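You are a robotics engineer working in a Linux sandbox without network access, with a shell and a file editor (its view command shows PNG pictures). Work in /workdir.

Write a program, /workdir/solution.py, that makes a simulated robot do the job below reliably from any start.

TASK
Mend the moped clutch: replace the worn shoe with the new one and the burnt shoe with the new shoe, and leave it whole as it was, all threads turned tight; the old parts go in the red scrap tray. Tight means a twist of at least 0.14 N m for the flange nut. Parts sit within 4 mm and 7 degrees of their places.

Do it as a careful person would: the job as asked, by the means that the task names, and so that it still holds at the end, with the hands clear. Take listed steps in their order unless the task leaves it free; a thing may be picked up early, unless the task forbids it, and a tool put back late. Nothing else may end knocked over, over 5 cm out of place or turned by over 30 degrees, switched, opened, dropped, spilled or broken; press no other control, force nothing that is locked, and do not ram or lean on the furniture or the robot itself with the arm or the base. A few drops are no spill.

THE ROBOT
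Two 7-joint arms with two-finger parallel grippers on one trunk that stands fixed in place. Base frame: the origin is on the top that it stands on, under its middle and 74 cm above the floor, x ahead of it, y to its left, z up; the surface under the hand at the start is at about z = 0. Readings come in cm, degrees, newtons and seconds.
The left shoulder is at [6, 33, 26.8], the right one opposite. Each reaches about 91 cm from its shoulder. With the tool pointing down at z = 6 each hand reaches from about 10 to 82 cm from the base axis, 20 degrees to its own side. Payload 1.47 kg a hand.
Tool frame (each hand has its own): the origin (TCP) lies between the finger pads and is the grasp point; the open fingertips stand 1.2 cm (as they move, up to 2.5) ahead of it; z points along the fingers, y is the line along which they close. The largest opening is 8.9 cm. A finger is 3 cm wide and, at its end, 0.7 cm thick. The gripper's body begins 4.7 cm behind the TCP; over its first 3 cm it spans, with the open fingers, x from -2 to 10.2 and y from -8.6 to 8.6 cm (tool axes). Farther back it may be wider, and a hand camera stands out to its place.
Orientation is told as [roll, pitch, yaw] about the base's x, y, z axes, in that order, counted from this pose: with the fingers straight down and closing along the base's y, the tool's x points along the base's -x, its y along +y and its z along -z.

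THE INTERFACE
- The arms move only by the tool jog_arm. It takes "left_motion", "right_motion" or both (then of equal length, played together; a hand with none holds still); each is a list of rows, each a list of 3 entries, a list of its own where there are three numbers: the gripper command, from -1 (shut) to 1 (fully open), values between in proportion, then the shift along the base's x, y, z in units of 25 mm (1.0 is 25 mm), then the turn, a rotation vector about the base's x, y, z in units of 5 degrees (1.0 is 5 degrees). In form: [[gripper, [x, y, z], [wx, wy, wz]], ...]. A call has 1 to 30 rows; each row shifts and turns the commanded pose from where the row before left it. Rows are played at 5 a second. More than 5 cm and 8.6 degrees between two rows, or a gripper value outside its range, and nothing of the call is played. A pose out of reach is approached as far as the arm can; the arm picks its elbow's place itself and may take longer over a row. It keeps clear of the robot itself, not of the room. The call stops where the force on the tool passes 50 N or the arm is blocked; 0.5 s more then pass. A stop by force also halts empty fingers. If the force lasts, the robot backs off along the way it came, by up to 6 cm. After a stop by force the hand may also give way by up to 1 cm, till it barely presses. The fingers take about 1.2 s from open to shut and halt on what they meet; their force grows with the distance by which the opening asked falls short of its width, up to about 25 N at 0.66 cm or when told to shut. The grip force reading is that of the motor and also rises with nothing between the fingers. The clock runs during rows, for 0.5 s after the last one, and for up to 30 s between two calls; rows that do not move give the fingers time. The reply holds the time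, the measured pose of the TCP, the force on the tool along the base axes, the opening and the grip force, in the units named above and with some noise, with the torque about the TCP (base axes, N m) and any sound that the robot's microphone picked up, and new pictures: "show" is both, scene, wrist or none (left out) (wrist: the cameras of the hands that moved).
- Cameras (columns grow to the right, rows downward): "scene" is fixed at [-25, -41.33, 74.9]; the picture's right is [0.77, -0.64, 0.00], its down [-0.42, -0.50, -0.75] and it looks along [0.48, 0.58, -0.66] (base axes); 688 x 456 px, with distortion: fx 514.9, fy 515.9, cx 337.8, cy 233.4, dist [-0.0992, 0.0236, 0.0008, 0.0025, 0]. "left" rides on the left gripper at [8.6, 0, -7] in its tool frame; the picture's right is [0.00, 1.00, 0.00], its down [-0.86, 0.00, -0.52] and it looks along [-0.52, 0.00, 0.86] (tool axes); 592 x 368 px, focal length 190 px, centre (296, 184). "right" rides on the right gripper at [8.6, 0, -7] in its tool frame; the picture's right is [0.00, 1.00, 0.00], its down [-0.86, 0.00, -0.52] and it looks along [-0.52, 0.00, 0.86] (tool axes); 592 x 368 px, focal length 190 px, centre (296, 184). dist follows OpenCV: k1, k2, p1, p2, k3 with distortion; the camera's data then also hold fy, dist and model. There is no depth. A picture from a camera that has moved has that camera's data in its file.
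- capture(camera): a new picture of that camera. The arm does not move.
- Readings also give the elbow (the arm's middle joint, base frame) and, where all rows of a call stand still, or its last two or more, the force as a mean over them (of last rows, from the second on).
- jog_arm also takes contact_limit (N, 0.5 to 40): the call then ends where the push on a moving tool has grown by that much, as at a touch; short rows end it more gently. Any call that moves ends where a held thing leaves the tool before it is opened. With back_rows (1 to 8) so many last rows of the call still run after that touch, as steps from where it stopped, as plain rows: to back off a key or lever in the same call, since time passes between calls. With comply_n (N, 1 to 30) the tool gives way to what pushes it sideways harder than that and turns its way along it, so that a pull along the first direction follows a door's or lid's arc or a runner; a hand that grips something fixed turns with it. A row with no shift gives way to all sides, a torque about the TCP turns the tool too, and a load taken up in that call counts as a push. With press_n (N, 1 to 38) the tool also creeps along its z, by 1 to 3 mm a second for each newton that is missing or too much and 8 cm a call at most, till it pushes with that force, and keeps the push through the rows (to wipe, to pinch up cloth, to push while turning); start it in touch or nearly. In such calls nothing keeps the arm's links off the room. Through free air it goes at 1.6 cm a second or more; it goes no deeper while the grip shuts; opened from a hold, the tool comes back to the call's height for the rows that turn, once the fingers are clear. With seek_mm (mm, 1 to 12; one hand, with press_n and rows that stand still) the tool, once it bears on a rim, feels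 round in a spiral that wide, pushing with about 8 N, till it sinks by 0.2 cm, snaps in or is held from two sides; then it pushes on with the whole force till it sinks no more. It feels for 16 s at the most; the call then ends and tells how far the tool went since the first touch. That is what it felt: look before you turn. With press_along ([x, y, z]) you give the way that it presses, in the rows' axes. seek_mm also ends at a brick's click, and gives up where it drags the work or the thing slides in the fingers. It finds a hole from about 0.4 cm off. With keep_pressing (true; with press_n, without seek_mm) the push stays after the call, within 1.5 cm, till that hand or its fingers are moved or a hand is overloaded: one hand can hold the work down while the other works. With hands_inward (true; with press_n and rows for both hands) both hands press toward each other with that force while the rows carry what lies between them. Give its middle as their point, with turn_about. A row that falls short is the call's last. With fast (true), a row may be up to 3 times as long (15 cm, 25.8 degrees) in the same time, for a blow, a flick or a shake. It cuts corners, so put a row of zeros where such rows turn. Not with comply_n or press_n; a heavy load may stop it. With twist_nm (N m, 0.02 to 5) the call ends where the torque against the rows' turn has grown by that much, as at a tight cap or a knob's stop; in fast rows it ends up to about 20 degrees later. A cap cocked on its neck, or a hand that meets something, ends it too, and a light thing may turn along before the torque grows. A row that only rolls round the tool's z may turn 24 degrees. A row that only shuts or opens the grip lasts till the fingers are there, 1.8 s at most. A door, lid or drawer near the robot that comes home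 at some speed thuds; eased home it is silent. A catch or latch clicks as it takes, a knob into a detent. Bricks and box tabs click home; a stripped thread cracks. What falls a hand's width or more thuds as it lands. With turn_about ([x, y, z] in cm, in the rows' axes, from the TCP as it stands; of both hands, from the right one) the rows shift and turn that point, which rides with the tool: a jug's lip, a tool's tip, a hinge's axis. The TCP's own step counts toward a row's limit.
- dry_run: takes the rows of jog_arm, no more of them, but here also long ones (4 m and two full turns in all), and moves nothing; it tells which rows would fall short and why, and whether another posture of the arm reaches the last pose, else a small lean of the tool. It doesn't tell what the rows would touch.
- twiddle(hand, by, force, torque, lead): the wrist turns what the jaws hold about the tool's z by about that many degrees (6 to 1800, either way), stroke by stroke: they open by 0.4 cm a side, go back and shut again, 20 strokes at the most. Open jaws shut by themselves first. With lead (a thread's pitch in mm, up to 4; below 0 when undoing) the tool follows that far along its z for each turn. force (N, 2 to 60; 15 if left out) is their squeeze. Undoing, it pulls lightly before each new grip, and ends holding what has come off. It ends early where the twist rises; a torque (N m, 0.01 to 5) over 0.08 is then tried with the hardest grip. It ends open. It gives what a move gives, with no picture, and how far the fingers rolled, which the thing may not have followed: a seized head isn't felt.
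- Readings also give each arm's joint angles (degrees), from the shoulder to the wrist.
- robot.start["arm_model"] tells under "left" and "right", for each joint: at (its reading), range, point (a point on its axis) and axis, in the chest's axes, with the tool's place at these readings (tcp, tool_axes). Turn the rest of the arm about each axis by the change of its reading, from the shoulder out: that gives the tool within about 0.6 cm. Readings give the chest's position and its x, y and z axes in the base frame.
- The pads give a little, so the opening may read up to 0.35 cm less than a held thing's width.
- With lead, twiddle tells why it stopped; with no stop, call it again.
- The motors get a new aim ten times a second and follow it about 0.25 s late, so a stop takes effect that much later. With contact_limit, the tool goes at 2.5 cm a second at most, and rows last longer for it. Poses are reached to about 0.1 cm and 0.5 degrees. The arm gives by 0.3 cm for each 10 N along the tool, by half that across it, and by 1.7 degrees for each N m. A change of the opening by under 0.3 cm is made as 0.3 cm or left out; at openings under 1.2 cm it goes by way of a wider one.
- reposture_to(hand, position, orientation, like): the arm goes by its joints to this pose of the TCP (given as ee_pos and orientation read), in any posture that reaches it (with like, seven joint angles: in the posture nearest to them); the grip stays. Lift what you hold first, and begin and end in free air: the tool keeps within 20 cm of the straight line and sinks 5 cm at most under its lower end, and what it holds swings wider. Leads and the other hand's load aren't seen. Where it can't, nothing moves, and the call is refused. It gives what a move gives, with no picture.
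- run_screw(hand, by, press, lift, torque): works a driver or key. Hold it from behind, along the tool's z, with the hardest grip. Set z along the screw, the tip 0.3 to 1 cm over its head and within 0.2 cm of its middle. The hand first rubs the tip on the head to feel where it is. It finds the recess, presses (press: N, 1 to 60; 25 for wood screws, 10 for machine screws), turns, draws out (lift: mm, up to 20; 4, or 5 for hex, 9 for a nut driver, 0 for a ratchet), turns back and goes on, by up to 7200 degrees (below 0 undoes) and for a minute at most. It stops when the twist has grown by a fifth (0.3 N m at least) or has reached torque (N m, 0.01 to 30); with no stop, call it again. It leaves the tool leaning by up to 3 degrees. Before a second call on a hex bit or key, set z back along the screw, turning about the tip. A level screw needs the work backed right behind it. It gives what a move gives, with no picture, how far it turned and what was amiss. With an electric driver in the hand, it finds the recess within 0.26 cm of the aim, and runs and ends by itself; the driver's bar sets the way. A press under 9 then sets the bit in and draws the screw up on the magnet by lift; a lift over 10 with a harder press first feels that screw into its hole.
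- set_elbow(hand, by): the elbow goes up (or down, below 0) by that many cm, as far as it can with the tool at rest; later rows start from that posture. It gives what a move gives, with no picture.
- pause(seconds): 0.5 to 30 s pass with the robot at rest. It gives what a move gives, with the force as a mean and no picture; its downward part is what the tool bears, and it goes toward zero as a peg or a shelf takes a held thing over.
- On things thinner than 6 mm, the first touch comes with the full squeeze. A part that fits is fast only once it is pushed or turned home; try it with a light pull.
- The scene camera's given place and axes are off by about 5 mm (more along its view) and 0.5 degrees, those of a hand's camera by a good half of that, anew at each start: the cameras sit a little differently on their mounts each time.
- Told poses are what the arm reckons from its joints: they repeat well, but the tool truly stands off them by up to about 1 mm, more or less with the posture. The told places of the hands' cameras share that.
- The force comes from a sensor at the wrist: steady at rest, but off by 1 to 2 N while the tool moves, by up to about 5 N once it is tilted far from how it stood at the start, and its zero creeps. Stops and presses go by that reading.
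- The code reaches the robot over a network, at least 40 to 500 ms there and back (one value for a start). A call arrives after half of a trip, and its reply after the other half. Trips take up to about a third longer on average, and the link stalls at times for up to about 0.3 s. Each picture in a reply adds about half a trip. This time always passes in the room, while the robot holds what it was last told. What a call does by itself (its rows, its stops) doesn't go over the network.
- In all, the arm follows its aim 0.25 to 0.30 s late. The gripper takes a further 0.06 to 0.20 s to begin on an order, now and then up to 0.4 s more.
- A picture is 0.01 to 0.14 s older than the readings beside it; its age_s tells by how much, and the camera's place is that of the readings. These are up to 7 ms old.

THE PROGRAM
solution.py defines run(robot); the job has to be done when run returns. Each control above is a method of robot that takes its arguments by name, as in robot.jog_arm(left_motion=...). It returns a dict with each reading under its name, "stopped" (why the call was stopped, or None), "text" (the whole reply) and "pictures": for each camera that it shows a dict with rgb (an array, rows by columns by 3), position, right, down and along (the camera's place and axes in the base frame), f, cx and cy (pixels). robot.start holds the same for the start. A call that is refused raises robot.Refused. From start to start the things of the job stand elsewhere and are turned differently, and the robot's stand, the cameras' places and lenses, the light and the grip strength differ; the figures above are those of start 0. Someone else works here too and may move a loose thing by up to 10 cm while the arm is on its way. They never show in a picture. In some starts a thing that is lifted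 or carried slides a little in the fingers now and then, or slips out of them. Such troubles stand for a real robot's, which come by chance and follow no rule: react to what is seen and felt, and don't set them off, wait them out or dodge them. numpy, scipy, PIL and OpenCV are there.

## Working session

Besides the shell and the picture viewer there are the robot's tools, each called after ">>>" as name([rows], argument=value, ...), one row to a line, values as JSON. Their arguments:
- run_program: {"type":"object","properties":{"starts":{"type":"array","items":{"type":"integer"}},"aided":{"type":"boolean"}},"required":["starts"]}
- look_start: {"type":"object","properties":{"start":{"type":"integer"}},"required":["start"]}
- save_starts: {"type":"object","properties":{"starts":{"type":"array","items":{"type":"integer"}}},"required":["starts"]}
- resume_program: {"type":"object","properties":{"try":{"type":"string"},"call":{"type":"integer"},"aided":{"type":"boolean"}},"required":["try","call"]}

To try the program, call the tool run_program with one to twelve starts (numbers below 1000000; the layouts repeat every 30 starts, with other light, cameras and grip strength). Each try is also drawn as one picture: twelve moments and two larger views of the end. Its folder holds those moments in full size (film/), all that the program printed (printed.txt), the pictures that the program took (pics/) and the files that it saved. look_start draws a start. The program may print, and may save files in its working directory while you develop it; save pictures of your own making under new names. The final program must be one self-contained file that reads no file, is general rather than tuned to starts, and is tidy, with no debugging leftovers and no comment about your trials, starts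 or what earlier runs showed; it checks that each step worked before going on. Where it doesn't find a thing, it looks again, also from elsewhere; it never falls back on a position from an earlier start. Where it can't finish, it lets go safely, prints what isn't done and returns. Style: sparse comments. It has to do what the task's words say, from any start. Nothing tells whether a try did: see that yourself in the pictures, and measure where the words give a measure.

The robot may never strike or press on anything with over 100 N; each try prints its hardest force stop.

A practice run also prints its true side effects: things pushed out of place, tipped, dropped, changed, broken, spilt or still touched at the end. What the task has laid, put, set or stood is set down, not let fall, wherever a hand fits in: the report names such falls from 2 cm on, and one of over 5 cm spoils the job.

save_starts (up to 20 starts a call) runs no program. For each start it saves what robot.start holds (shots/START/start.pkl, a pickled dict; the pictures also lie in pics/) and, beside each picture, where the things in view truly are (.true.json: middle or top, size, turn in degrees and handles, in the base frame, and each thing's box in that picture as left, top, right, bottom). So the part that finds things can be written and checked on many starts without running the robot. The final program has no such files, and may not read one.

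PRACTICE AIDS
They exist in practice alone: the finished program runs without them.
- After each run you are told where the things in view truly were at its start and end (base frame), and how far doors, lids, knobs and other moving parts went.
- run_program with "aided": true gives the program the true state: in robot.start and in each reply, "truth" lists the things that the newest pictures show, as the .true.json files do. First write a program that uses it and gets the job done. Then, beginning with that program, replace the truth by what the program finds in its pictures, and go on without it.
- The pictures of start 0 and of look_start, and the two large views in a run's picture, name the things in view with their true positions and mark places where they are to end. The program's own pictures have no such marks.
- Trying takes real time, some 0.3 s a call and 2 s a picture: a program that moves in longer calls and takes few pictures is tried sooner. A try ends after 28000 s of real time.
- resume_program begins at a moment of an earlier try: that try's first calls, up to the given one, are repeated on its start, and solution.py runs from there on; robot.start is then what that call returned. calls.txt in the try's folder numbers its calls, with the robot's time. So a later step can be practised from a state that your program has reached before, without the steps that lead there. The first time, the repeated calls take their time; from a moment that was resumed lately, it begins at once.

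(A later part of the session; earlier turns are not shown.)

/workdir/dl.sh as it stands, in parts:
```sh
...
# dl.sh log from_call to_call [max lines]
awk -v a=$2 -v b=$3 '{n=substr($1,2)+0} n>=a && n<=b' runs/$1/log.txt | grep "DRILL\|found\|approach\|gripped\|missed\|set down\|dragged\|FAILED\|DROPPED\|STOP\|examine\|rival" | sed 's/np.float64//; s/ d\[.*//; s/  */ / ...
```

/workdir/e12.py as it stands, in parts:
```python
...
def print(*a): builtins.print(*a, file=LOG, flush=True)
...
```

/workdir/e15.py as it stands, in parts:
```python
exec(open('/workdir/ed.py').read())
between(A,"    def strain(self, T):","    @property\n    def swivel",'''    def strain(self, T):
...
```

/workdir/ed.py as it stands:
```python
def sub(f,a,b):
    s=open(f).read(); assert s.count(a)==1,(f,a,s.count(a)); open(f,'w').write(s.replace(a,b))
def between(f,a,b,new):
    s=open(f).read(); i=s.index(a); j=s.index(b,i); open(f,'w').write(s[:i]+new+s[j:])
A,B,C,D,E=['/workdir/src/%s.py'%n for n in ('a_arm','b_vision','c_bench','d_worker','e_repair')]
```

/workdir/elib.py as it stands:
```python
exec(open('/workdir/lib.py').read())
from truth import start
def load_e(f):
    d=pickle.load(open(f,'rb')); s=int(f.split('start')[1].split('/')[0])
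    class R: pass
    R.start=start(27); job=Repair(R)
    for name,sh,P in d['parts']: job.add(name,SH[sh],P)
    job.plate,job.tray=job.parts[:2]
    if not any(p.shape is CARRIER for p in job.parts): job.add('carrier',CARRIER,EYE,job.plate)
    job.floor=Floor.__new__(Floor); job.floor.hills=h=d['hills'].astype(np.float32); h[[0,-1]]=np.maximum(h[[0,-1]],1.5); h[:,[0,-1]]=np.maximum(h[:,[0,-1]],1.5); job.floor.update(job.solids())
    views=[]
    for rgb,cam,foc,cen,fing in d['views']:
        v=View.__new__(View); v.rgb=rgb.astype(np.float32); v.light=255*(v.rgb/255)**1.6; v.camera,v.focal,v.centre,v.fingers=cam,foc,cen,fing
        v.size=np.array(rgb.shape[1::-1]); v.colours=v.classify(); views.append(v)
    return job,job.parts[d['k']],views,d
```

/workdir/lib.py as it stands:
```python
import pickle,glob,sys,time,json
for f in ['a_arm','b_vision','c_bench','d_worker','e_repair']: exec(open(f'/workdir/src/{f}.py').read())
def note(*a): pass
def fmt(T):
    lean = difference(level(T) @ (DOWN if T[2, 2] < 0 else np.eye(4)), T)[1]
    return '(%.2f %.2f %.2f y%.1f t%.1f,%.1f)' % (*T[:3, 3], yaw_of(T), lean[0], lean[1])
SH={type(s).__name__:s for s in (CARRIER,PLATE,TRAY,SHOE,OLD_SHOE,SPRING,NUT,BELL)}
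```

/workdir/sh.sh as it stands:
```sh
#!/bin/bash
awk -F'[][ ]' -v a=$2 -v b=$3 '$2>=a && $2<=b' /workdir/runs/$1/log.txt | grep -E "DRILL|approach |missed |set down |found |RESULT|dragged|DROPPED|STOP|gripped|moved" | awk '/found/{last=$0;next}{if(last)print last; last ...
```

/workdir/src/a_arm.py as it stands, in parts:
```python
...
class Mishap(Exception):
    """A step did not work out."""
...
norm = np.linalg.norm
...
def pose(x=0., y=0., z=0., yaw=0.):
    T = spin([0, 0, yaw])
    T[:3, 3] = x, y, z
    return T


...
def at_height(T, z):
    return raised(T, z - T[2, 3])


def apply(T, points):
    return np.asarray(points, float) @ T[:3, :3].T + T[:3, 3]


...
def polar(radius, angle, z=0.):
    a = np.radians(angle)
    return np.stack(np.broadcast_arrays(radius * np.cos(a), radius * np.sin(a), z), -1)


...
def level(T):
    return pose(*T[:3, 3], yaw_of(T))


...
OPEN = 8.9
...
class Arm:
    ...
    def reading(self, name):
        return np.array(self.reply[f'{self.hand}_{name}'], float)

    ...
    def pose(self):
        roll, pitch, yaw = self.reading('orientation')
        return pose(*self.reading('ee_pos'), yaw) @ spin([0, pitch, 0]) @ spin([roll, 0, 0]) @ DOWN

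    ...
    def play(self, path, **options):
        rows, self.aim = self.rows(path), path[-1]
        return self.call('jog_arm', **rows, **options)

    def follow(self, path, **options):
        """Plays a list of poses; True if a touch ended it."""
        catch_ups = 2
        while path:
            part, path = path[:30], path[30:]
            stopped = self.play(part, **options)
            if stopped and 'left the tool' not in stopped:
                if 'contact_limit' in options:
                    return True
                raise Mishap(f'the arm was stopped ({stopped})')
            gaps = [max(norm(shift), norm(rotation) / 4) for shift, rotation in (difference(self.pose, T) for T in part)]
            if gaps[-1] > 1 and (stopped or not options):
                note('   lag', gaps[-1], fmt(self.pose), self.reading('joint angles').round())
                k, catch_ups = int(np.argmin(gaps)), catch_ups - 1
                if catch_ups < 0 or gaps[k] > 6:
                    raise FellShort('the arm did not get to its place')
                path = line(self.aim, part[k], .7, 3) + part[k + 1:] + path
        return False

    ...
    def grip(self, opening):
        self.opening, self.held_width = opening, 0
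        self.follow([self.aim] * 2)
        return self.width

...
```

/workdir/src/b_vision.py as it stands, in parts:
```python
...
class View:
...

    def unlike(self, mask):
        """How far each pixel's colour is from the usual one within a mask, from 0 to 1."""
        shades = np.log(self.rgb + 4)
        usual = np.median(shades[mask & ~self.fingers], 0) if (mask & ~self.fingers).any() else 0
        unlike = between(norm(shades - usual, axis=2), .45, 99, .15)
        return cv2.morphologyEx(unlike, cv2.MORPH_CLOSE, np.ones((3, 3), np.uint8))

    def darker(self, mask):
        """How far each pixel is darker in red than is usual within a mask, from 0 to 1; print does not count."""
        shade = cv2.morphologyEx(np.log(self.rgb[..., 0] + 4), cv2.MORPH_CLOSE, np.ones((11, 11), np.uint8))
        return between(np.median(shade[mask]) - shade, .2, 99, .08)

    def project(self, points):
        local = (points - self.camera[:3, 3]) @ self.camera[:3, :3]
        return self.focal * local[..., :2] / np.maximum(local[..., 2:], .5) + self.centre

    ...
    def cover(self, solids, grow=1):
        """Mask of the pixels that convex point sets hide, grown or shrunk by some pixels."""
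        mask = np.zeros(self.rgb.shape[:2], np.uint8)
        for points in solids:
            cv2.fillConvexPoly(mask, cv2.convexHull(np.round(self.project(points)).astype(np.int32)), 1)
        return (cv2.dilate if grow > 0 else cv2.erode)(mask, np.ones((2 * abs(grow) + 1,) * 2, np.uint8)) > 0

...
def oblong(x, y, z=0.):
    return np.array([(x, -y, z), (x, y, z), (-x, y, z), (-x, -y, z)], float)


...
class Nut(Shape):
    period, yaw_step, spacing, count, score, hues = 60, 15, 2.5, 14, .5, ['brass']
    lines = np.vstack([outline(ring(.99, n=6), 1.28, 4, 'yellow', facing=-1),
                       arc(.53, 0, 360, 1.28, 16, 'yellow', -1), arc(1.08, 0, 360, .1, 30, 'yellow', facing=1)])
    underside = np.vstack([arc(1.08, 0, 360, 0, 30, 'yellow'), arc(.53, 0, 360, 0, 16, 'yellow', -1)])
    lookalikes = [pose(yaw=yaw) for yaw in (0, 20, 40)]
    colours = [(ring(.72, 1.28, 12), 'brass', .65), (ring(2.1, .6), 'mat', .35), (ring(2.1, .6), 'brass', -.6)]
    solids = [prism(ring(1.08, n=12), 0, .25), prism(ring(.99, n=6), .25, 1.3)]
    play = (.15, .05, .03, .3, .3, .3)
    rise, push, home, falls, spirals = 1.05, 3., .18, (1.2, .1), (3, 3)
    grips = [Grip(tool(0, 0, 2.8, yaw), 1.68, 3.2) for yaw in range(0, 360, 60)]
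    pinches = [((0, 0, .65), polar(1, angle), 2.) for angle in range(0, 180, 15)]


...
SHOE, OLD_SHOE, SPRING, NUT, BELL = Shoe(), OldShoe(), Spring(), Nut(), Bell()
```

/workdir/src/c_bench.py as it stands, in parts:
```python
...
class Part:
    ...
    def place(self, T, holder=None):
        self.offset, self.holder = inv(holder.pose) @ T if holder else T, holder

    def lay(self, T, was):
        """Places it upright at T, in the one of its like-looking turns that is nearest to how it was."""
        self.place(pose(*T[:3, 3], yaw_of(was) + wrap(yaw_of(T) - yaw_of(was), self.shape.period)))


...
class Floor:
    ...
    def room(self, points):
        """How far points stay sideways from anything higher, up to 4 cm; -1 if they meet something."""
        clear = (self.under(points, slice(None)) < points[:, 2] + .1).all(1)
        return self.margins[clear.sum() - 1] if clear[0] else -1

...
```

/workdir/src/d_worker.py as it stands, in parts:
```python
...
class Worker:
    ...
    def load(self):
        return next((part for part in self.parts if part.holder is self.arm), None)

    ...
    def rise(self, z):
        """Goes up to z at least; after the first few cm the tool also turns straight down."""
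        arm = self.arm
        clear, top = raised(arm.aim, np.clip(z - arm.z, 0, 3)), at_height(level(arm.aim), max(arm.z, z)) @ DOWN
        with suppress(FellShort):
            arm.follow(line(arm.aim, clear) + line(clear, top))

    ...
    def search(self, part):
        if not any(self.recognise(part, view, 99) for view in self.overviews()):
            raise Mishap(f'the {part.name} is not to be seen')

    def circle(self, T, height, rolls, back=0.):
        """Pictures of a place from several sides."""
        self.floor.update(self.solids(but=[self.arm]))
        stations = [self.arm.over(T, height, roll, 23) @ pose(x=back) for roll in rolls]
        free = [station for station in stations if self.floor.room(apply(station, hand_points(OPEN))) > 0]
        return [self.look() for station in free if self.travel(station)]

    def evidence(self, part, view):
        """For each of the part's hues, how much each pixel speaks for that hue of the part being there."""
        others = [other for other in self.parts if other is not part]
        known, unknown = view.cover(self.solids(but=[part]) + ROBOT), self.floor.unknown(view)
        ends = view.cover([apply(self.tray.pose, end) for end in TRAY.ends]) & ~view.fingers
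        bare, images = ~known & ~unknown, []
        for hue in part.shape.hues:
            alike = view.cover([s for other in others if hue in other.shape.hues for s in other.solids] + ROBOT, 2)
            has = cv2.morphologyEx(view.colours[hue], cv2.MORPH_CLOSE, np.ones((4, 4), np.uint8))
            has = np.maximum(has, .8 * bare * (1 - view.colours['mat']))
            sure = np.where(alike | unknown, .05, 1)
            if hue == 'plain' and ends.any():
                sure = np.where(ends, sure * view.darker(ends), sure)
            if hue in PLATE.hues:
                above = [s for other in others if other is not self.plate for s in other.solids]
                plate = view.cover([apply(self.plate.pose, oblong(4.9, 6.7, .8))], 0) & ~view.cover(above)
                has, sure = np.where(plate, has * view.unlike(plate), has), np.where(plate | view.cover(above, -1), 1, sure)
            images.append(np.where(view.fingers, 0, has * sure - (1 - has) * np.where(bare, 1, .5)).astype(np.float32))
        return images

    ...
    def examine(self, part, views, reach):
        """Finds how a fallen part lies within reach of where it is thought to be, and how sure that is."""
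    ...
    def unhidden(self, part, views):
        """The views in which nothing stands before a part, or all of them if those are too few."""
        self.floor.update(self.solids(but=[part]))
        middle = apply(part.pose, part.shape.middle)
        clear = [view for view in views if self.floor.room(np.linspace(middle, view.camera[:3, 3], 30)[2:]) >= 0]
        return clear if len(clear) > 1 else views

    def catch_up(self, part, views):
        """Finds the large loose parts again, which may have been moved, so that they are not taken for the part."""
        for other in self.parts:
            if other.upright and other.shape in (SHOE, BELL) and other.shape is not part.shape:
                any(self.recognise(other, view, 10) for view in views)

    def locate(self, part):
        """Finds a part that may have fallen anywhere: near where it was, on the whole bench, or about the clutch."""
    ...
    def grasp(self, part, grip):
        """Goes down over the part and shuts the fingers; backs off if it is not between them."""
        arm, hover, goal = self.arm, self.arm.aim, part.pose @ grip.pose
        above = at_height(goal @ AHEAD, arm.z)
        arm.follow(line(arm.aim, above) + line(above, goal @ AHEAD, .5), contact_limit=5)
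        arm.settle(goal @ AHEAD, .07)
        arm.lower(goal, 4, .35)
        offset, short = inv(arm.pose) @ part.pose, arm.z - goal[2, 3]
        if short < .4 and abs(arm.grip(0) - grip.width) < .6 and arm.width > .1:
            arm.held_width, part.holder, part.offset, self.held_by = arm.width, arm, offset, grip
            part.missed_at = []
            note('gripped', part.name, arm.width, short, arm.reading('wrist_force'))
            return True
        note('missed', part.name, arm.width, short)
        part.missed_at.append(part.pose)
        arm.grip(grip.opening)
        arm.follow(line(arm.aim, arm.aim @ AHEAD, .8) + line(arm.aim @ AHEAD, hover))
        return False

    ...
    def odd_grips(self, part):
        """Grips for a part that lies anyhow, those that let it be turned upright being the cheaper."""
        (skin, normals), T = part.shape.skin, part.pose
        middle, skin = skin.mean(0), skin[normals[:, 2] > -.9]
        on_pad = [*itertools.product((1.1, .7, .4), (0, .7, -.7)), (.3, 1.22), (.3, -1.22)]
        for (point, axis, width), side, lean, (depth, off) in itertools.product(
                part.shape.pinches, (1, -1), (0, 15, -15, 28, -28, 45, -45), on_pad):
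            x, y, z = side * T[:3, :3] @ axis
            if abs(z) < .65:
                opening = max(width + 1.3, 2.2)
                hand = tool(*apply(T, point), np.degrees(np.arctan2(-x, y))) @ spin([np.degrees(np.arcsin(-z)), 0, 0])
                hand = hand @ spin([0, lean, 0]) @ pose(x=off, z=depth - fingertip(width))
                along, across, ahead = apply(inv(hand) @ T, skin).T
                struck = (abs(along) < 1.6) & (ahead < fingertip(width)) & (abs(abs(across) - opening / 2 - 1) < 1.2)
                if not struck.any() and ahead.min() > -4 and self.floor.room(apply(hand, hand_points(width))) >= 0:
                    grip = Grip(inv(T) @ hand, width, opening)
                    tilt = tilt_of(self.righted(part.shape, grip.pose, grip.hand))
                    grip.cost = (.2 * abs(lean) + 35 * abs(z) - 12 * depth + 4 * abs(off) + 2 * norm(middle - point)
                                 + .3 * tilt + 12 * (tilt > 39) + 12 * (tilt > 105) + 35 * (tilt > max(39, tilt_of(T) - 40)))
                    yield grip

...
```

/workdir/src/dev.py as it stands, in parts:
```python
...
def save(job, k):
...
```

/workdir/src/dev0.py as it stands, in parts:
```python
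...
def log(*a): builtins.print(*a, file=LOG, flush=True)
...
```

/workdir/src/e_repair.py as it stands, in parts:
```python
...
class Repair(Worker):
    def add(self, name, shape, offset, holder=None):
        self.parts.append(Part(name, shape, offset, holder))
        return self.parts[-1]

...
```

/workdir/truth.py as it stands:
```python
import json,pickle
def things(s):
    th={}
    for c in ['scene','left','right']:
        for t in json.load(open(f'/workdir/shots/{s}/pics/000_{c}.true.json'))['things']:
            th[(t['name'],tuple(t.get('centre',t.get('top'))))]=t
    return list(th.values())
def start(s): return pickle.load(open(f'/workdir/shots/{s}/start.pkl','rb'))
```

```bash
cd /workdir && grep -h "RESULT" runs/051_*/log.txt | sed 's/np.float64//g' | cut -c1-110; grep -n "FORCE\|STOP\|MISHAP" runs/051_*/log.txt | cut -c1-420
```

```text
[362 817] RESULT nut (95, 1.1) ok ([21.8, 15.1, 0.7], 117.0, 0) 533
[460 1001] RESULT nut (0, 0.0) ok ([26.1, 8.1, 0.7], -85.0, 0) 152
[738 1508] RESULT nut (95, 1.1) ok ([16.0, -4.1, 0.7], -60.0, 0) 486
[1343 2596] RESULT spring (135, 0.9) ok ([15.9, -12.0, 0.5], -9.0, 0) 812
[184 473] RESULT nut (1, 7.0) ok ([38.1, -6.0, 0.7], -6.0, 0) 179
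[300 658] RESULT nut (95, 1.1) ok ([18.0, 12.0, 0.7], -142.0, 0) 162
[415 840] RESULT nut (95, 1.1) ok ([18.1, 12.0, 0.7], 131.0, 0) 149
[526 1014] RESULT nut (1, 7.0) ok ([16.1, 12.1, 0.7], -85.0, 0) 150
[658 1219] RESULT nut (95, 1.1) ok ([18.0, 12.0, 0.7], -162.0, 0) 173
[1067 1917] RESULT nut Mishap('the nut is not to be seen')
[1296 2305] RESULT spring (90, 0.5) ok ([35.9, -2.0, 0.5], -132.0, 0) 301
[142 389] RESULT nut (0, 0.0) ok ([28.2, 21.9, 0.7], 4.0, 0) 124
[272 603] RESULT nut (95, 1.1) ok ([28.0, 21.9, 0.7], -179.0, 0) 187
[337 710] RESULT nut (0, 0.0) ok ([28.0, 23.9, 0.7], 79.0, 0) 84
[402 826] RESULT nut (0, 0.0) ok ([28.0, 21.8, 0.7], 118.0, 0) 95
[536 1034] RESULT nut (95, 1.1) ok ([28.1, 23.9, 0.7], 63.0, 0) 174
[706 1308] RESULT nut (180, 1.3) ok ([28.1, 24.0, 0.7], -50.0, 0) 253
[838 1540] RESULT spring (0, 0.0) ok ([37.9, -24.0, 0.5], 160.0, 0) 150
[1171 2125] RESULT spring (135, 0.9) ok ([10.0, 9.9, 0.5], 123.0, 0) 563
[117 404] RESULT nut (0, 0.0) ok ([28.0, 17.9, 0.7], 88.0, 0) 91
[219 637] RESULT nut (95, 1.1) ok ([18.0, 11.9, 0.7], -21.0, 0) 207
[305 833] RESULT nut (0, 0.0) ok ([42.0, 10.0, 0.7], 41.0, 0) 169
[502 1219] RESULT nut (180, 1.3) ok ([29.8, 16.4, 0.7], -127.0, 0) 359
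[620 1452] RESULT nut (102, 1.1) ok ([42.0, 9.9, 0.7], 42.0, 0) 208
[721 1658] RESULT spring (0, 0.0) ok ([41.9, 0.0, 0.5], 43.0, 0) 100
[781 1781] RESULT spring (0, 0.0) ok ([18.0, 6.0, 0.5], -74.0, 0) 94
[844 1904] RESULT spring (0, 0.0) ok ([17.9, 9.9, 0.5], 37.0, 0) 92
[904 2023] RESULT spring (0, 0.0) ok ([42.0, 0.0, 0.5], 78.0, 0) 89
[1127 2529] RESULT spring (90, 0.5) ok ([42.0, 0.0, 0.5], -104.0, 0) 477
[177 452] RESULT nut (95, 1.1) ok ([30.0, 21.9, 0.7], -47.0, 0) 180
[274 607] RESULT nut (0, 0.0) ok ([28.0, 23.9, 0.7], -77.0, 0) 136
[392 803] RESULT nut (1, 7.0) ok ([27.9, 21.9, 0.7], -113.0, 0) 177
[530 1020] RESULT nut (95, 1.1) ok ([32.1, 21.9, 0.7], 130.0, 0) 184
[707 1291] RESULT nut (180, 1.3) ok ([28.0, 22.0, 0.7], 97.0, 0) 249
[990 1759] RESULT spring (135, 0.9) ok ([36.0, 19.9, 0.5], -90.0, 0) 385
[1197 2101] RESULT spring (135, 0.9) ok ([12.1, 9.9, 0.5], 117.0, 0) 317
[156 441] RESULT nut (0, 0.0) ok ([28.0, 23.8, 0.7], 136.0, 0) 90
[268 643] RESULT nut (102, 1.1) ok ([28.1, 21.8, 0.7], -22.0, 0) 179
[486 1021] RESULT nut (180, 1.3) ok ([28.0, 21.9, 0.7], 156.0, 0) 270
[625 1265] RESULT nut (101, 1.5) ok ([28.0, 21.9, 0.7], 89.0, 0) 203
[687 1373] RESULT nut (0, 0.0) ok ([30.1, 21.9, 0.7], -106.0, 0) 86
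[1005 1924] RESULT spring (90, 0.5) ok ([14.0, 7.9, 0.5], 55.0, 0) 458
[1104 2095] RESULT spring (0, 0.0) ok ([29.9, 33.8, 0.5], 41.0, 0) 146
runs/051_start131/log.txt:119:[174 483]    STOP stopped in row 11 (left hand): the arm was blocked (arm near the other [12.36, -10.82, 19.04] 8.87
runs/051_start131/log.txt:120:[174 483] MISHAP Mishap('the arm was stopped (stopped in row 11 (left hand): the arm was blocked (arm near the other arm); the commanded pose is now the measured one)')
runs/051_start131/log.txt:681:[969 1944]    STOP stopped in row 2 (left hand): the held thing left the tool; the comman [36.93, 5.55, 3.7] 0.0
runs/051_start131/log.txt:916:[1288 2497]    STOP stopped in row 3 (left hand): the held thing left the tool; the comman [20.83, 2.43, 5.78] 1.33
runs/051_start16/log.txt:459:[677 1246]    STOP stopped in row 2 (left hand): the arm was blocked; the commanded pose  [40.17, 23.94, 10.33] 1.68
runs/051_start16/log.txt:460:[677 1246] MISHAP Mishap('the arm was stopped (stopped in row 2 (left hand): the arm was blocked; the commanded pose is now the measured one)')
runs/051_start16/log.txt:681:[987 1791] MISHAP Mishap('the nut is not to be seen')
runs/051_start16/log.txt:715:[1029 1856] MISHAP Mishap('the nut is not to be seen')
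runs/051_start16/log.txt:745:[1067 1917] MISHAP Mishap('the nut is not to be seen')
runs/051_start2/log.txt:684:[929 1704]    FORCE jog_arm stopped in row 4 (left hand): the force on the tool passed its limit at 83 N (the readings are from after the  [36.38, -21.53, 2.77] [-0.4, 14.7, -163.1] [64.9, 43.1, 0.0, 90.1, -20.3, 46.9, 95.7] [('fetch', 1383), ('pick', 1352), ('grasp', 1240), ('grip', 274), ('follow', 224), ('play', 217), ('call', 198), ('call', 1849)]
runs/051_start2/log.txt:685:[929 1704]    STOP stopped in row 4 (left hand): the force on the tool passed its limit a [36.38, -21.53, 2.77] 1.04
runs/051_start2/log.txt:686:[929 1704] MISHAP Mishap('the arm was stopped (stopped in row 4 (left hand): the force on the tool passed its limit at 83 N (the readings are from after the stop); the commanded pose is now the measured one)')
runs/051_start23/log.txt:99:[166 520]    STOP stopped in row 3 (left hand): the held thing left the tool; the comman [36.15, 16.04, 6.08] 0.0
runs/051_start23/log.txt:242:[364 960]    STOP stopped in row 1 (left hand): the held thing left the tool; the comman [31.52, 23.58, 6.2] 0.0
runs/051_start23/log.txt:317:[467 1153]    STOP stopped in row 8 (left hand): the held thing left the tool; the comman [30.0, 15.91, 6.25] 0.0
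runs/051_start23/log.txt:680:[950 2136]    STOP stopped in row 16 (left hand): the held thing left the tool; the comma [17.8, -6.15, 5.89] 0.0
runs/051_start9/log.txt:41:[65 268]    STOP stopped in row 14 (left hand): the held thing left the tool; the comma [27.39, 20.68, 6.05] 0.0
runs/051_start9/log.txt:194:[276 660]    STOP stopped in row 17 (left hand): the held thing left the tool; the comma [27.46, 20.57, 6.1] 0.0
runs/051_start9/log.txt:604:[852 1661]    STOP stopped in row 3 (left hand): the held thing left the tool; the comman [29.81, 30.28, 5.76] 0.57
```

```bash
cd /workdir && sed -n 672,690p runs/051_start2/log.txt | cut -c1-200; echo; sed -n 445,475p runs/051_start16/log.txt | cut -c1-170
```

```text
[914 1672]    at (38.76 -20.96 12.97 y-163.5 t0.1,0.2) [ 83.  42. -34.  80.  24.  65.  62.]
[916 1672]    path 7 
[917 1675]    at (37.02 -19.01 12.96 y-111.3 t-0.1,0.0) [ 93.  40. -45.  89.  30.  64. 110.]
[918 1675]    found spring 1.07 [ 36.08 -21.79   0.52] yaw 107 tilt 135 TRUE ([36.2, -22.0, 0.5], 107.0, 135)
[919 1675]    path 1 
[920 1688]    at (37.06 -18.99 13.01 y-111.5 t-0.1,0.0) [ 93.  40. -45.  89.  30.  64. 110.]
[921 1689]    reposture [ 76.  38. -22.  89.  15.  64. 119.] [ 77.  33. -22.  90.  14.  60. 120.] None
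[922 1691]    reposture [ 59.  36.   0.  90.   0.  60. 128.] [ 61.  32.  -2.  90.   1.  58. 127.] None
[923 1691]    path 9 
[924 1694]    at (35.63 -21.95 7.77 y-163.4 t4.5,-14.1) [ 65.  38.   1.  89. -19.  52.  94.]
[924 1694] approach spring 76.34 84 6.05 (36.48 -21.67 2.86 y-163.3 t4.3,-14.4)
[928 1702]    lag 1.63 (36.29 -22.49 4.27 y-163.7 t2.8,-14.7) [ 65.  42.   0.  90. -20.  46.  96.]
[929 1704]    FORCE jog_arm stopped in row 4 (left hand): the force on the tool passed its limit at 83 N (the readings are from after the  [36.38, -21.53, 2.77] [-0.4, 14.7, -163.1] [64.9, 43.1, 0.0, 
[929 1704]    STOP stopped in row 4 (left hand): the force on the tool passed its limit a [36.38, -21.53, 2.77] 1.04
[929 1704] MISHAP Mishap('the arm was stopped (stopped in row 4 (left hand): the force on the tool passed its limit at 83 N (the readings are from after the stop); the commanded pose is now the measur
[931 1706]    path 6 
[932 1709]    at (35.61 -21.98 7.64 y-163.2 t4.3,-14.5) [ 65.  38.   1.  90. -20.  52.  95.]
[932 1709] approach spring 76.34 84 6.05 (36.48 -21.67 2.86 y-163.3 t4.3,-14.4)
[935 1717] missed spring 0.0 0.08

[649 1208] set down nut 0.02 (18.03 11.98 0.02 y-12.2 t-0.1,-0.2) (18.02 11.97 2.82 y-12.3 t0.0,0.0)
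[652 1211]    path 2 
[653 1212]    at (18.00 11.98 7.78 y-10.4 t-0.2,0.2) [  90.  -37.  -38.  172.  -32.   43. -108.]
[654 1213]    reposture [  75.  -34.  -19.  172.  -16.   43. -119.] [  75.  -32.  -19.  172.  -16.   40. -120.] None
[655 1214]    reposture [  60.  -31.    0.  172.    0.   40. -130.] [  61.  -31.   -1.  173.   -0.   38. -130.] None
[656 1214]    path 17 
[657 1219]    at (18.01 11.99 15.05 y120.0 t-0.0,-0.1) [ 36. -48.  26. 166.  21.  61. -17.]
[658 1219] RESULT nut (95, 1.1) ok ([18.0, 12.0, 0.7], -162.0, 0) 173
[659 1219]    path 17 
[660 1223]    at (18.06 11.96 9.30 y-12.3 t0.2,-0.1) [  62.  -34.   -3.  172.   -2.   43. -130.]
[660 1223] approach nut 7.24 6 1.68 (18.03 11.98 2.80 y-12.2 t0.0,0.0)
[661 1223] refit nut ok n44 0.96 d[-0.04 -0.11 -0.01] r[0.  0.  0.3]
[664 1231] gripped nut 1.68 -0.03 [-0.1  0.   0.7]
[665 1231]    path 35 4 5 6 6 6 6 6 6 6 6 7 6 6 6 6 6 6 6 7 8 11 13 15 17 19 19 18 17 16 14 13 12 11 10 8
[677 1246]    STOP stopped in row 2 (left hand): the arm was blocked; the commanded pose  [40.17, 23.94, 10.33] 1.68
[677 1246] MISHAP Mishap('the arm was stopped (stopped in row 2 (left hand): the arm was blocked; the commanded pose is now the measured one)')
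[679 1248]    path 12 15 13 11 9 6 6 6 6 7 8 8 8
[683 1253]    at (37.97 15.96 8.49 y67.0 t35.7,25.9) [ 36.  25.   1. 112. -15.  85. -77.]
[683 1253] ===== DRILL tumble nut
[687 1259]    path 28 
[688 1266]    at (36.93 17.64 18.94 y-76.4 t-0.1,-0.1) [ -2. -24.  27. 145.  13.  58. 119.]
[690 1266]    path 11 
[691 1270]    at (36.97 17.62 18.94 y-161.7 t-0.1,-0.1) [ 12. -22.  14. 145.   6.  57.  40.]
[693 1270]    path 12 
[694 1273]    at (36.97 17.59 18.97 y108.5 t-0.1,-0.3) [ 27. -22.  -0. 145.  -0.  56. -45.]
[696 1273]    path 11 
[697 1276]    at (36.91 17.54 19.01 y23.4 t-0.2,0.0) [  40.  -22.  -13.  145.   -6.   57. -125.]
[698 1276] refit new shoe ok n163 0.93 d[-0.04 -0.06  0.  ] r[ 0.   0.  -0.1]
[698 1276] refit new shoe ok n174 0.99 d[-0.05 -0.05 -0.01] r[0. 0. 0.]
[698 1276]    found nut 0.5 [44.   15.59  1.01] yaw 21 tilt 95 TRUE ([44.2, 15.8, 1.0], 30.0, 95)
[699 1276]    path 5 
```

```bash
cd /workdir && ./sh.sh 051_start16 660 1070 170; sed -n 105,121p runs/051_start131/log.txt | cut -c1-150
```

```text
[660 1223] approach 7.24 6 1.68 (18.03 11.98 2.80 y-12.2 t0.0,0.0)
[664 1231] gripped 1.68 -0.03 [-0.1 0. 0.7]
[677 1246] STOP stopped in row 2 (left hand): the arm was blocked; the commanded pose [40.17, 23.94, 10.33] 1.68
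[683 1253] ===== DRILL tumble nut
[698 1276] found 0.5 [44. 15.59 1.01] yaw 21 tilt 95  ([44.2, 15.8, 1.0], 30.0, 95)
[708 1302] approach 57.63 6 2.0 (42.78 15.51 3.23 y4.2 t0.0,0.0)
[711 1309] missed 1.33 -0.08
[727 1333] found 0.55 [44.17 15.6 1.22] yaw 10 tilt 53  ([44.3, 15.7, 1.0], 17.0, 95)
[741 1364] approach 91.41 8 2.0 (42.95 15.74 3.44 y0.6 t-3.8,-0.0)
[744 1371] missed 1.28 -0.06
[760 1394] found 0.69 [43.94 15.68 1.08] yaw 154 tilt 144  ([44.0, 15.8, 1.0], 88.0, 102)
[770 1422] approach 108.54 4 2.0 (42.65 16.39 3.14 y5.3 t-21.7,-2.0)
[773 1430] missed 1.33 -0.02
[797 1461] found 0.66 [43.94 15.42 1.01] yaw 23 tilt 95  ([44.0, 15.5, 1.0], 95.0, 102)
[807 1488] approach 56.98 8 2.0 (42.72 15.29 3.23 y5.8 t0.0,0.0)
[810 1495] missed 1.36 0.02
[826 1519] found 0.6 [44.04 15.43 1.2 ] yaw -43 tilt 44  ([44.1, 15.6, 1.0], 91.0, 102)
[836 1545] approach 91.53 7 2.0 (42.82 15.46 3.42 y-6.1 t2.7,-0.3)
[839 1552] missed 1.36 -0.04
[860 1581] found 0.46 [44.35 15.4 1.07] yaw 140 tilt 142  ([44.4, 15.5, 1.0], 80.0, 102)
[870 1607] approach 139.03 2 2.0 (43.05 15.96 3.17 y7.3 t-18.6,-2.4)
[873 1614] missed 1.33 0.07
[898 1646] found 0.43 [44.23 15.16 1.12] yaw 12 tilt 62  ([44.5, 15.3, 1.0], 96.0, 102)
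[908 1673] approach 71.69 7 2.0 (43.33 15.86 3.39 y19.6 t-26.5,6.3)
[911 1681] missed 1.33 0.02
[950 1731] found 0.39 [28.89 -5.59 4.34] yaw -21 tilt 105  ([44.7, 15.2, 1.0], 110.0, 102)
[952 1745] approach 419.14 293 0 (27.86 -8.83 7.61 y120.0 t-13.0,-7.5)
[955 1753] dragged [2.25 3.9 0. ] False (27.86 -8.83 7.61 y120.0 t-13.0,-7.5) (29.32 -7.06 7.72 y120.0 t-13.5,-7.9) stopped in row 11 (left hand): the force on the tool c
[987 1791] found -0.09 [ 31.65 -24.19 0.97] yaw 27 tilt 102  ([44.7, 15.2, 1.0], 110.0, 102)
[990 1808] approach 656.65 100 0 (32.62 -4.61 3.43 y150.0 t-7.5,-13.0)
[993 1815] dragged [-3.9 -2.25 0. ] False (32.62 -4.61 3.43 y150.0 t-7.5,-13.0) (31.37 -5.63 3.63 y150.4 t-7.4,-12.7) stopped in row 9 (left hand): the force on the tool 
[1029 1856] found -0.13 [ 31.44 -24.07 0.97] yaw 59 tilt 102  ([44.7, 15.2, 1.0], 110.0, 102)
[1032 1872] approach 655.32 100 0 (32.62 -4.61 3.43 y150.0 t-7.5,-13.0)
[1035 1879] dragged [-3.9 -2.25 0. ] False (32.62 -4.61 3.43 y150.0 t-7.5,-13.0) (31.97 -5.18 3.50 y150.5 t-7.5,-12.9) stopped in row 7 (left hand): the force on the tool
[1067 1917] found -0.1 [ 31.61 -24.02 0.97] yaw 26 tilt 102  ([44.7, 15.2, 1.0], 110.0, 102)
[1067 1917] RESULT Mishap('the nut is not to be seen')
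[160 469]    short:  6: the arm would meet the other arm; short by 0.1 cm and 10.0 degrees
[161 469]    path 2 
[162 472]    at (13.77 -13.07 18.91 y-30.6 t0.1,0.0) [  59.    2.   22.  121.   -1.   57. -130.]
[163 473]    reposture [  80.    3.    0.  121.    0.   57. -130.] [  59.    2.   22.  121.   -1.   57. -129.] None
[164 473]    short:  5: the arm would meet the other arm; short by 0.0 cm and 6.0 degrees;
[165 473]    short:  5: the arm would meet the other arm; short by 0.1 cm and 6.0 degrees;
[166 473]    short:  8: the arm would meet the other arm; short by 0.0 cm and 3.0 degrees;
[167 473]    short:  9: the arm would meet the other arm; short by 0.1 cm and 3.0 degrees;
[168 473]    path 1 
[169 477]    at (13.73 -13.08 18.89 y-30.4 t0.0,0.0) [  59.    2.   22.  121.   -1.   57. -129.]
[170 478]    reposture [  80.    3.    0.  121.    0.   57. -130.] [  59.    2.   22.  122.   -1.   56. -129.] None
[171 478]    short:  8: the arm would meet the other arm; short by 0.0 cm and 3.0 degrees;
[172 478]    short:  9: the arm would meet the other arm; short by 0.1 cm and 4.0 degrees;
[173 478]    path 11 
[174 483]    STOP stopped in row 11 (left hand): the arm was blocked (arm near the other [12.36, -10.82, 19.04] 8.87
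[174 483] MISHAP Mishap('the arm was stopped (stopped in row 11 (left hand): the arm was blocked (arm near the other arm); the commanded pose is now t
[176 484]    short:  1: the arm would meet the other arm; short by 0.3 cm and 5.0 degrees;
```

```bash
cd /workdir && cat > t43.py <<'EOF'
import pickle,glob,sys,re
for run in sys.argv[1:]:
    last={}
    for f in sorted(glob.glob(run+'/c*.pkl'),key=lambda f:int(re.search(r'c(\d+).pkl',f)[1])):
        tr=pickle.load(open(f,'rb'))[5] or []; n=int(re.search(r'c(\d+).pkl',f)[1])
        for t in tr:
            if t['name'] in('clutch leaflet','wooden peg board','red scrap tray') and 'centre' in t:
                k=t['name']
                if k in last and max(abs(a-b) for a,b in zip(last[k][1],t['centre']))>.15: print(run,k,last[k],'->',n,t['centre'])
                last[k]=(n,t['centre'])
EOF
python t43.py runs/051_start2 runs/051_start131 runs/051_start16 runs/048_start*; export OMP_NUM_THREADS=1; python t40.py runs/051_start16/e950.pkl; grep -n "found" runs/051_start16/log.txt | awk -F'[][ ]' '$2>=912 && $2<=950' | cut -c1-130
```

```text
runs/051_start2 clutch leaflet (86, [51.1, 3.1, 13.3]) -> 104 [51.3, 3.1, 13.3]
runs/051_start2 clutch leaflet (145, [51.3, 3.1, 13.3]) -> 163 [51.8, 3.1, 13.3]
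runs/051_start131 clutch leaflet (866, [55.9, 3.8, 13.3]) -> 889 [56.6, 3.8, 13.3]
runs/051_start16 clutch leaflet (628, [54.9, -2.0, 13.3]) -> 689 [55.8, -2.5, 13.3]
runs/051_start16/e950.pkl 0.39091433157342076 [29.  -5.6  4.4] (29.46 -5.87 4.51 y-2.8 t52.4,54.5) 0.0
638:[932 1709]    found nut 0.47 [31.   -0.76  3.67] yaw -175 tilt 93 TRUE ([44.7, 15.2, 1.0], 110.0, 102)
651:[950 1731]    found nut 0.39 [28.89 -5.59  4.34] yaw -21 tilt 105 TRUE ([44.7, 15.2, 1.0], 110.0, 102)
```

View /workdir/v/a.png

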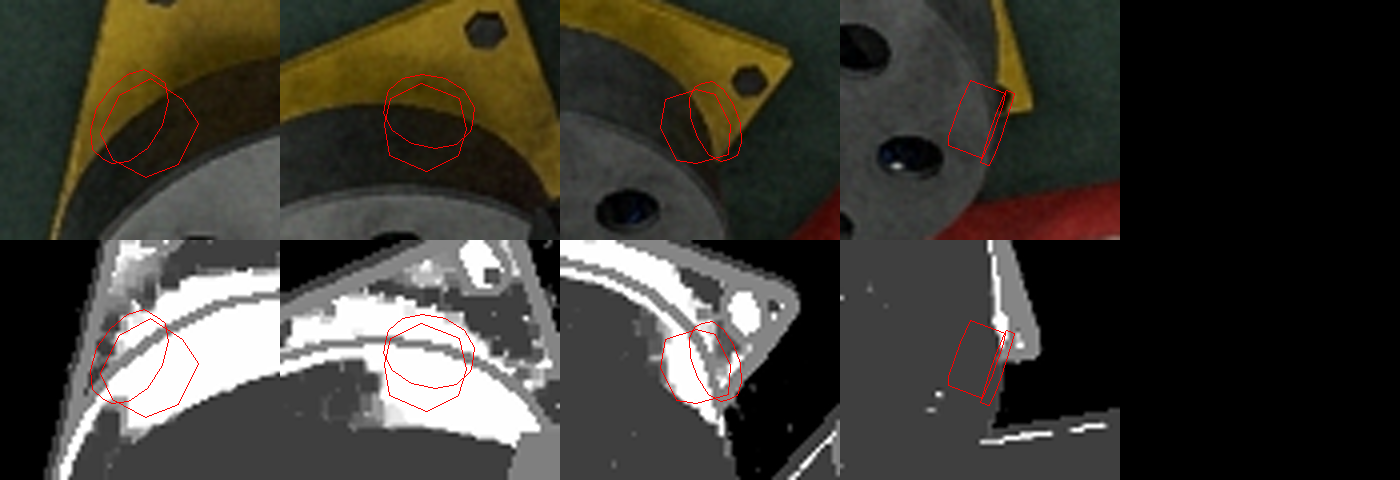

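```bash
cd /workdir && cat > t44.py <<'EOF'
exec(open('/workdir/elib.py').read())
from PIL import Image
rows=pickle.load(open('elist.pkl','rb')); seen=set(); out=[]
fs=['runs/051_start16/e950.pkl']
for f,name,reach,near,n in rows:
    if name=='nut' and near<9 and reach<30 and f.split('/')[1] not in seen:
        d=pickle.load(open(f,'rb')); z=[t['centre'][2] for t in d['truth'] if t['name']=='flange nut'][0]
        if 1.3<z<3: seen.add(f.split('/')[1]); fs.append(f)
print(fs)
for f in fs[:5]:
    job,part,views,d=load_e(f); c=np.array([t['centre'] for t in d['truth'] if t['name']=='flange nut'][0])
    if norm(c[:2]-job.plate.pose[:2,3])>10: c=np.array([29,-5.6,1.5])
    row=[]
    for v in [v for v in views if job.floor.room(np.linspace(c,v.camera[:3,3],30)[3:])>=0][:2]+views[:2]:
        above=[s for o in job.parts if o is not part and o is not job.plate for s in o.solids]
        plate=v.cover([apply(job.plate.pose,oblong(4.9,6.7,.8))],0)&~v.cover(above)&~v.fingers
        L=np.log(cv2.GaussianBlur(v.rgb,(0,0),.6)+4); b=L[...,2]-L[...,1]; ub=np.median(b[plate]) if plate.any() else 0
        u=v.project(c[None])[0].astype(int)
        ims=[v.rgb,255*np.dstack([v.unlike(plate)*plate]*3),255*np.dstack([np.clip((b-ub)/.8,0,1)*plate]*3)]
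        row.append(np.hstack([cv2.resize(np.pad(im.astype(np.uint8),((200,200),(200,200),(0,0)))[u[1]+170:u[1]+230,u[0]+165:u[0]+235],None,fx=3.4,fy=3.4,interpolation=cv2.INTER_CUBIC) for im in ims]))
    out.append(np.hstack(row[:2]))
Image.fromarray(np.vstack(out)).save('v/a.png')
EOF
python t44.py
```

```text
['runs/051_start16/e950.pkl', 'runs/035_start2/e068.pkl', 'runs/048_start23/e1028.pkl']
```

View /workdir/v/a.png

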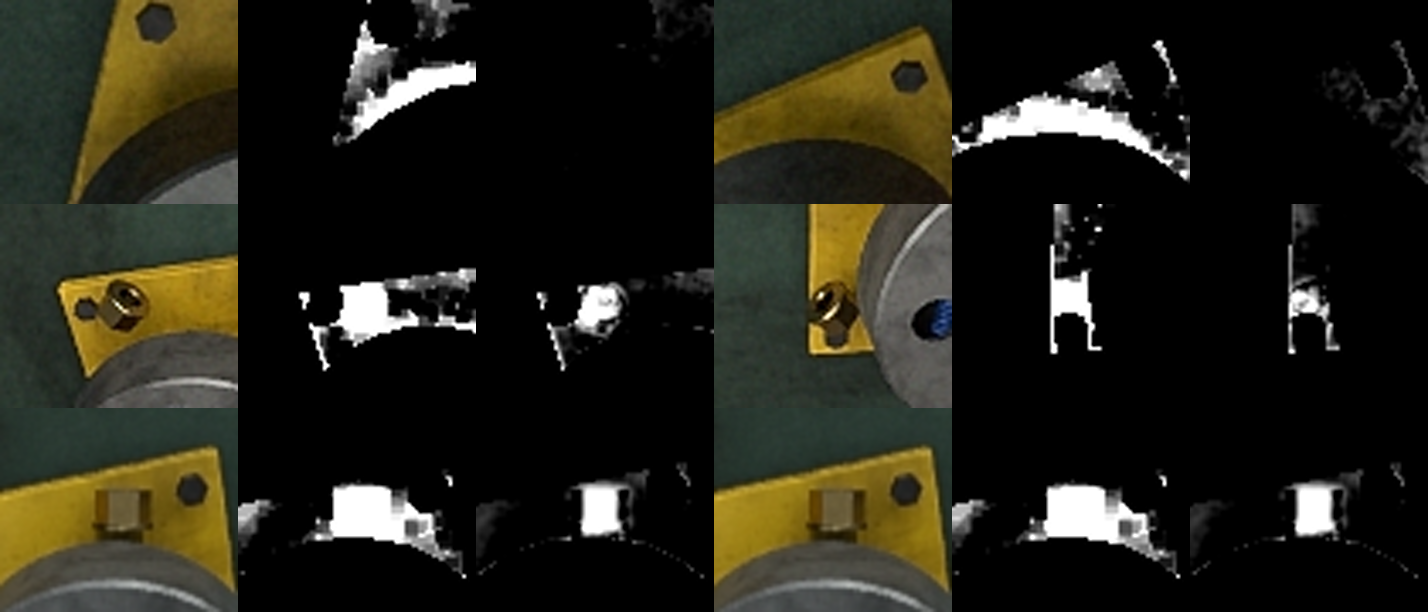

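```bash
cd /workdir && python - <<'EOF'
exec(open('/workdir/ed.py').read())
between(B,"    def unlike(self, mask):","    def darker(self, mask):",'''    def unlike(self, mask):
        """How far each pixel's colour is from the usual yellow within a mask, from 0 to 1; mere shadows do not count."""
        shades = np.log(self.rgb + 4)
        shades -= np.median(shades[mask & ~self.fingers], 0) if (mask & ~self.fingers).any() else 0
        unlike = cv2.morphologyEx(between(norm(shades, axis=2), .45, 99, .15), cv2.MORPH_CLOSE, np.ones((3, 3), np.uint8))
        paler = cv2.erode(between(shades[..., 2] - shades[..., 1], .35, 99, .1) * mask, np.ones((2, 2), np.uint8))
        return unlike * cv2.dilate(paler, np.ones((8, 8), np.uint8))

''')
sub(D,"""                has, sure = np.where(plate, has * view.unlike(plate), has), np.where(plate | view.cover(above, -1), 1, sure)
""","""                tops = view.cover([solid[solid[:, 2] > solid[:, 2].max() - .1] for solid in above], -1)
                has, sure = np.where(plate, has * view.unlike(plate), has), np.where(plate | tops, 1, sure)
""")
sub(B,"pinches = [((0, 0, .65), polar(1, angle), 2.) for angle in range(0, 180, 15)]","pinches = [((0, 0, .65), polar(1, angle), 1.8) for angle in range(0, 180, 15)] + [((0, 0, .65), (0, 0, 1), 1.5)]")
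sub(D,"opening = max(width + 1.3, 2.2)","opening = max(width + 1.4, 2.2)")
sub(A,"""        self.opening, self.held_width = opening, 0
        self.follow([self.aim] * 2)
""","""        self.opening, self.held_width = opening, 0
        self.play([self.aim] * 2)
""")
sub(A,"""                raise Mishap(f'the arm was stopped ({stopped})')""","""                raise (FellShort if 'near the other' in stopped else Mishap)(f'the arm was stopped ({stopped})')""")
sub(A,"if catch_ups < 0 or gaps[k] > 6:","if catch_ups < 0 or gaps[k] > 6 or norm(self.reading('wrist_force')) > 15:")
sub(D,"""        if short < .4 and abs(arm.grip(0) - grip.width) < .6 and arm.width > .1:""","""        shut = grip.width - 1 if grip.width > 4 else 0  # from a wide opening the fingertips would dig into the mat
        if short < .4 and abs(arm.grip(shut) - grip.width) < .6 and arm.width > .1:""")
EOF
grep -n "class FellShort\|class Mishap\|class Dropped" -A1 src/a_arm.py; export OMP_NUM_THREADS=1; python t39.py src /tmp/x.pkl runs/051_start16/e950.pkl runs/051_start16/e932.pkl runs/035_start2/e068.pkl runs/048_start23/e{238,253,273,300,352,405,201,216}.pkl | sed 's/np.float64//g' | cut -c1-150
```

```text
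18:class Mishap(Exception):
19-    """A step did not work out."""
--
22:class FellShort(Mishap):
23-    """The arm could not follow its path."""
--
26:class Dropped(Mishap):
27-    """The held part has left the fingers."""
runs/051_start16/e950.pkl ('nut', 3, -0.03046406678591329, (26.03916309080287), (51.36725696869749), 4, [], 5.336194753646851)
runs/051_start16/e932.pkl ('nut', 22, 0.3551665720378802, (0.39104572674309007), (37.49850444372717), 4, [], 5.673312425613403)
runs/035_start2/e068.pkl ('nut', 22, 0.5277097443312758, (0.11426821566403936), (26.112955444040267), 4, [], 5.473402500152588)
runs/048_start23/e238.pkl ('nut', 22, 0.6717441386746285, (0.4781470567911737), (43.920662450355536), 4, [], 5.930763006210327)
runs/048_start23/e253.pkl ('nut', 3, 0.9478173177813357, (0.435714609530671), (41.01804872302338), 2, [], 3.621152400970459)
runs/048_start23/e273.pkl ('nut', 22, 0.23704278305829146, (0.5591311582974663), (32.233285277345615), 4, [], 6.182857990264893)
runs/048_start23/e300.pkl ('nut', 45, 0.22349940096292825, (52.4491685206505), (7.396050579361827), 8, [], 9.092413187026978)
runs/048_start23/e352.pkl ('nut', 10, 0.016813118791029612, (0.35558174253153335), (44.590924262495655), 4, [], 6.10135293006897)
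runs/048_start23/e405.pkl ('nut', 10, 0.011738929925556474, (0.375938002833944), (45.695871098118054), 4, [], 5.716141223907471)
runs/048_start23/e201.pkl ('nut', 22, 0.9633843898773193, (0.18186818693144546), (1.958576329679119), 4, [], 6.0565268993377686)
runs/048_start23/e216.pkl ('nut', 3, 1.065360426902771, (0.1544817303223185), (1.4603223351345485), 5, [], 6.19601583480835)
```

```bash
cd /workdir && awk -F'[][ ]' '($2>=86 && $2<=104)||($2>=145 && $2<=163)' runs/051_start2/log.txt | cut -c1-150; echo; awk -F'[][ ]' '($2>=866 && $2<=889)' runs/051_start131/log.txt | cut -c1-150
```

```text
[87 302]    path 5 
[88 305]    at (47.00 27.03 7.90 y-86.9 t-0.1,0.1) [  2.   4.   6. 140.  -0.  36. 102.]
[88 305] approach nut 40.89 3 2.0 (47.04 27.02 2.87 y-87.1 t0.0,0.0)
[93 315] gripped nut 1.95 0.02 [ 0.   0.4 -0.2]
[95 316]    path 11 6 6 6 6 6 6 6 6 6 6 6
[96 320]    at (27.39 23.04 6.38 y-57.0 t0.0,-0.2) [ 12. -30.  17. 175.  15.  35. 138.]
[98 324] set down nut -0.03 (28.01 22.01 -0.03 y-86.7 t0.1,-0.0) (27.43 23.00 2.86 y-57.0 t0.0,-0.2)
[102 330]    path 3 
[103 331]    at (28.03 22.03 18.97 y-76.5 t0.0,0.0) [ 16. -46.  10. 160.   8.  66. 123.]
[145 394] refit nut ok n45 0.98 d[-0.02  0.01 -0.  ] r[0. 0. 0.]
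[148 402] gripped nut 1.68 0.03 [-0.4 -0.1  0. ]
[149 402]    path 24 4 5 6 6 6 6 6 6 7 9 11 13 15 17 18 18 17 16 14 13 12 11 10 8
[157 413]    at (38.03 21.98 8.41 y-114.4 t6.5,40.6) [ 26.  22. -12. 117.   9.  83.  79.]
[157 413] ===== DRILL tumble nut
[161 418]    path 6 
[162 420]    at (36.18 22.18 18.97 y-69.3 t-0.0,0.1) [ 20. -27.  -1. 149.  -0.  58. 131.]

[866 1754] refit spring ok n64 0.89 d[-0.   -0.04  0.01] r[0.  0.  0.3]
[869 1763] gripped spring 1.05 -0.05 [-0.3  0.2 -0.1]
[870 1763]    short:  11: the arm would meet the other arm; short by 1.0 cm and 5.0 degrees
[871 1763]    short:  12: the arm would meet the other arm; short by 0.4 cm and 1.0 degrees
[872 1763]    path 31 4 5 6 6 6 6 6 6 6 6 6 6 7 7 7 7 7 7 9 11 13 15 17 17 16 14 13 12 11 10 8
[883 1780]    at (40.00 5.97 8.54 y173.3 t42.7,17.5) [53. 40. -9. 88. -8. 96. 48.]
[883 1780] ===== DRILL tumble spring
[887 1786]    path 13 
[888 1790]    at (40.92 7.98 18.97 y-85.4 t-0.2,0.2) [ 39.  -5.  -3. 129.  -0.  56. 130.]
```

```bash
cd /workdir && python - <<'EOF'
exec(open('/workdir/ed.py').read())
between(D,"    def locate(self, part):","    # ---- picking up",'''    def locate(self, part):
        """Finds a part that may have fallen anywhere: near where it was, about the clutch, or on the whole bench."""
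        was, sides, found = at_height(level(part.pose), 0), (130, 45, -45, -130), []
        self.rise(19)
        self.arm.opening = OPEN
        for centre, pictures, reach in ((was, partial(self.circle, was, 19, sides), 22),
                                        (self.plate.pose, partial(self.circle, self.plate.pose, 17, sides, 4), 10),
                                        (was, self.overviews, 45)):
            part.place(centre)
            views = list(pictures())
            self.catch_up(part, views)
            T, score = self.examine(part, views, reach) if len(views) > 1 else (was, 0)
            part.place(T)
            if score > 0 and (not part.upright or part.shape in (NUT, SPRING) or score < .3):
                body = apply(T, part.shape.points)
                views = self.circle(pose(*body.mean(0)), max(body[:, 2].max() + 7, 13), range(-130, 131, 52), 3)
                T, score = self.examine(part, self.unhidden(part, views), 3) if len(views) > 2 else (T, score / 2)
            found.append((score, T))
            if score > .3:
                break
        score, T = max(found, key=lambda option: option[0])
        part.place(T if score > .1 else was)
        if score <= .1:
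            raise Mishap(f'the {part.name} is not to be seen')
        if part.upright:
            part.lay(T, was)

''')
EOF
export OMP_NUM_THREADS=1; python t40.py runs/048_start23/e300.pkl; python - <<'EOF'
import pickle,numpy as np
b=pickle.load(open('/tmp/new.pkl','rb'))
print('true close',np.sort([y[2] for y in b.values() if y[1]==3 and y[3]<1.5]).round(2)[:25])
print('false close',[(k[5:-4],y[0],round(y[2],2)) for k,y in b.items() if y[1]==3 and y[3]>=1.5])
EOF
```

```text
runs/048_start23/e300.pkl 0.22349940096292825 [ -2.  -31.7   2.8] (-2.13 -31.17 2.86 y-80.0 t-71.4,-49.6) 0.0
true close [0.36 0.45 0.63 0.64 0.66 0.7  0.71 0.75 0.79 0.8  0.81 0.82 0.82 0.82
 0.83 0.83 0.83 0.84 0.84 0.84 0.85 0.85 0.87 0.88 0.88]
false close [('030_start14/e190', 'new shoe', 0.9), ('030_start14/e469', 'new shoe', 1.02), ('030_start17/e478', 'nut', 0.24), ('030_start17/e521', 'nut', 0.26), ('030_start17/e597', 'nut', 0.24), ('030_start17/e650', 'nut', 0.26), ('032_start0/e1199', 'new shoe', 0.49), ('032_start0/e1521', 'new shoe', 0.49), ('032_start0/e1594', 'new shoe', 0.52), ('032_start0/e1629', 'new shoe', 0.53), ('032_start0/e946', 'new shoe', 0.36), ('032_start0/e984', 'new shoe', 0.28), ('032_start29/e351', 'bell', 0.77), ('035_start2/e085', 'nut', -0.14), ('035_start2/e120', 'nut', -0.39), ('035_start2/e187', 'nut', 0.04), ('035_start2/e216', 'nut', -0.46), ('040_start0/e429', 'burnt shoe', 0.3), ('040_start0/e533', 'burnt shoe', 0.57), ('040_start0/e848', 'burnt shoe', 0.32), ('040_start0/e954', 'burnt shoe', 0.32), ('048_start4/e381', 'nut', 0.78), ('048_start4/e412', 'nut', 0.84)]
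```

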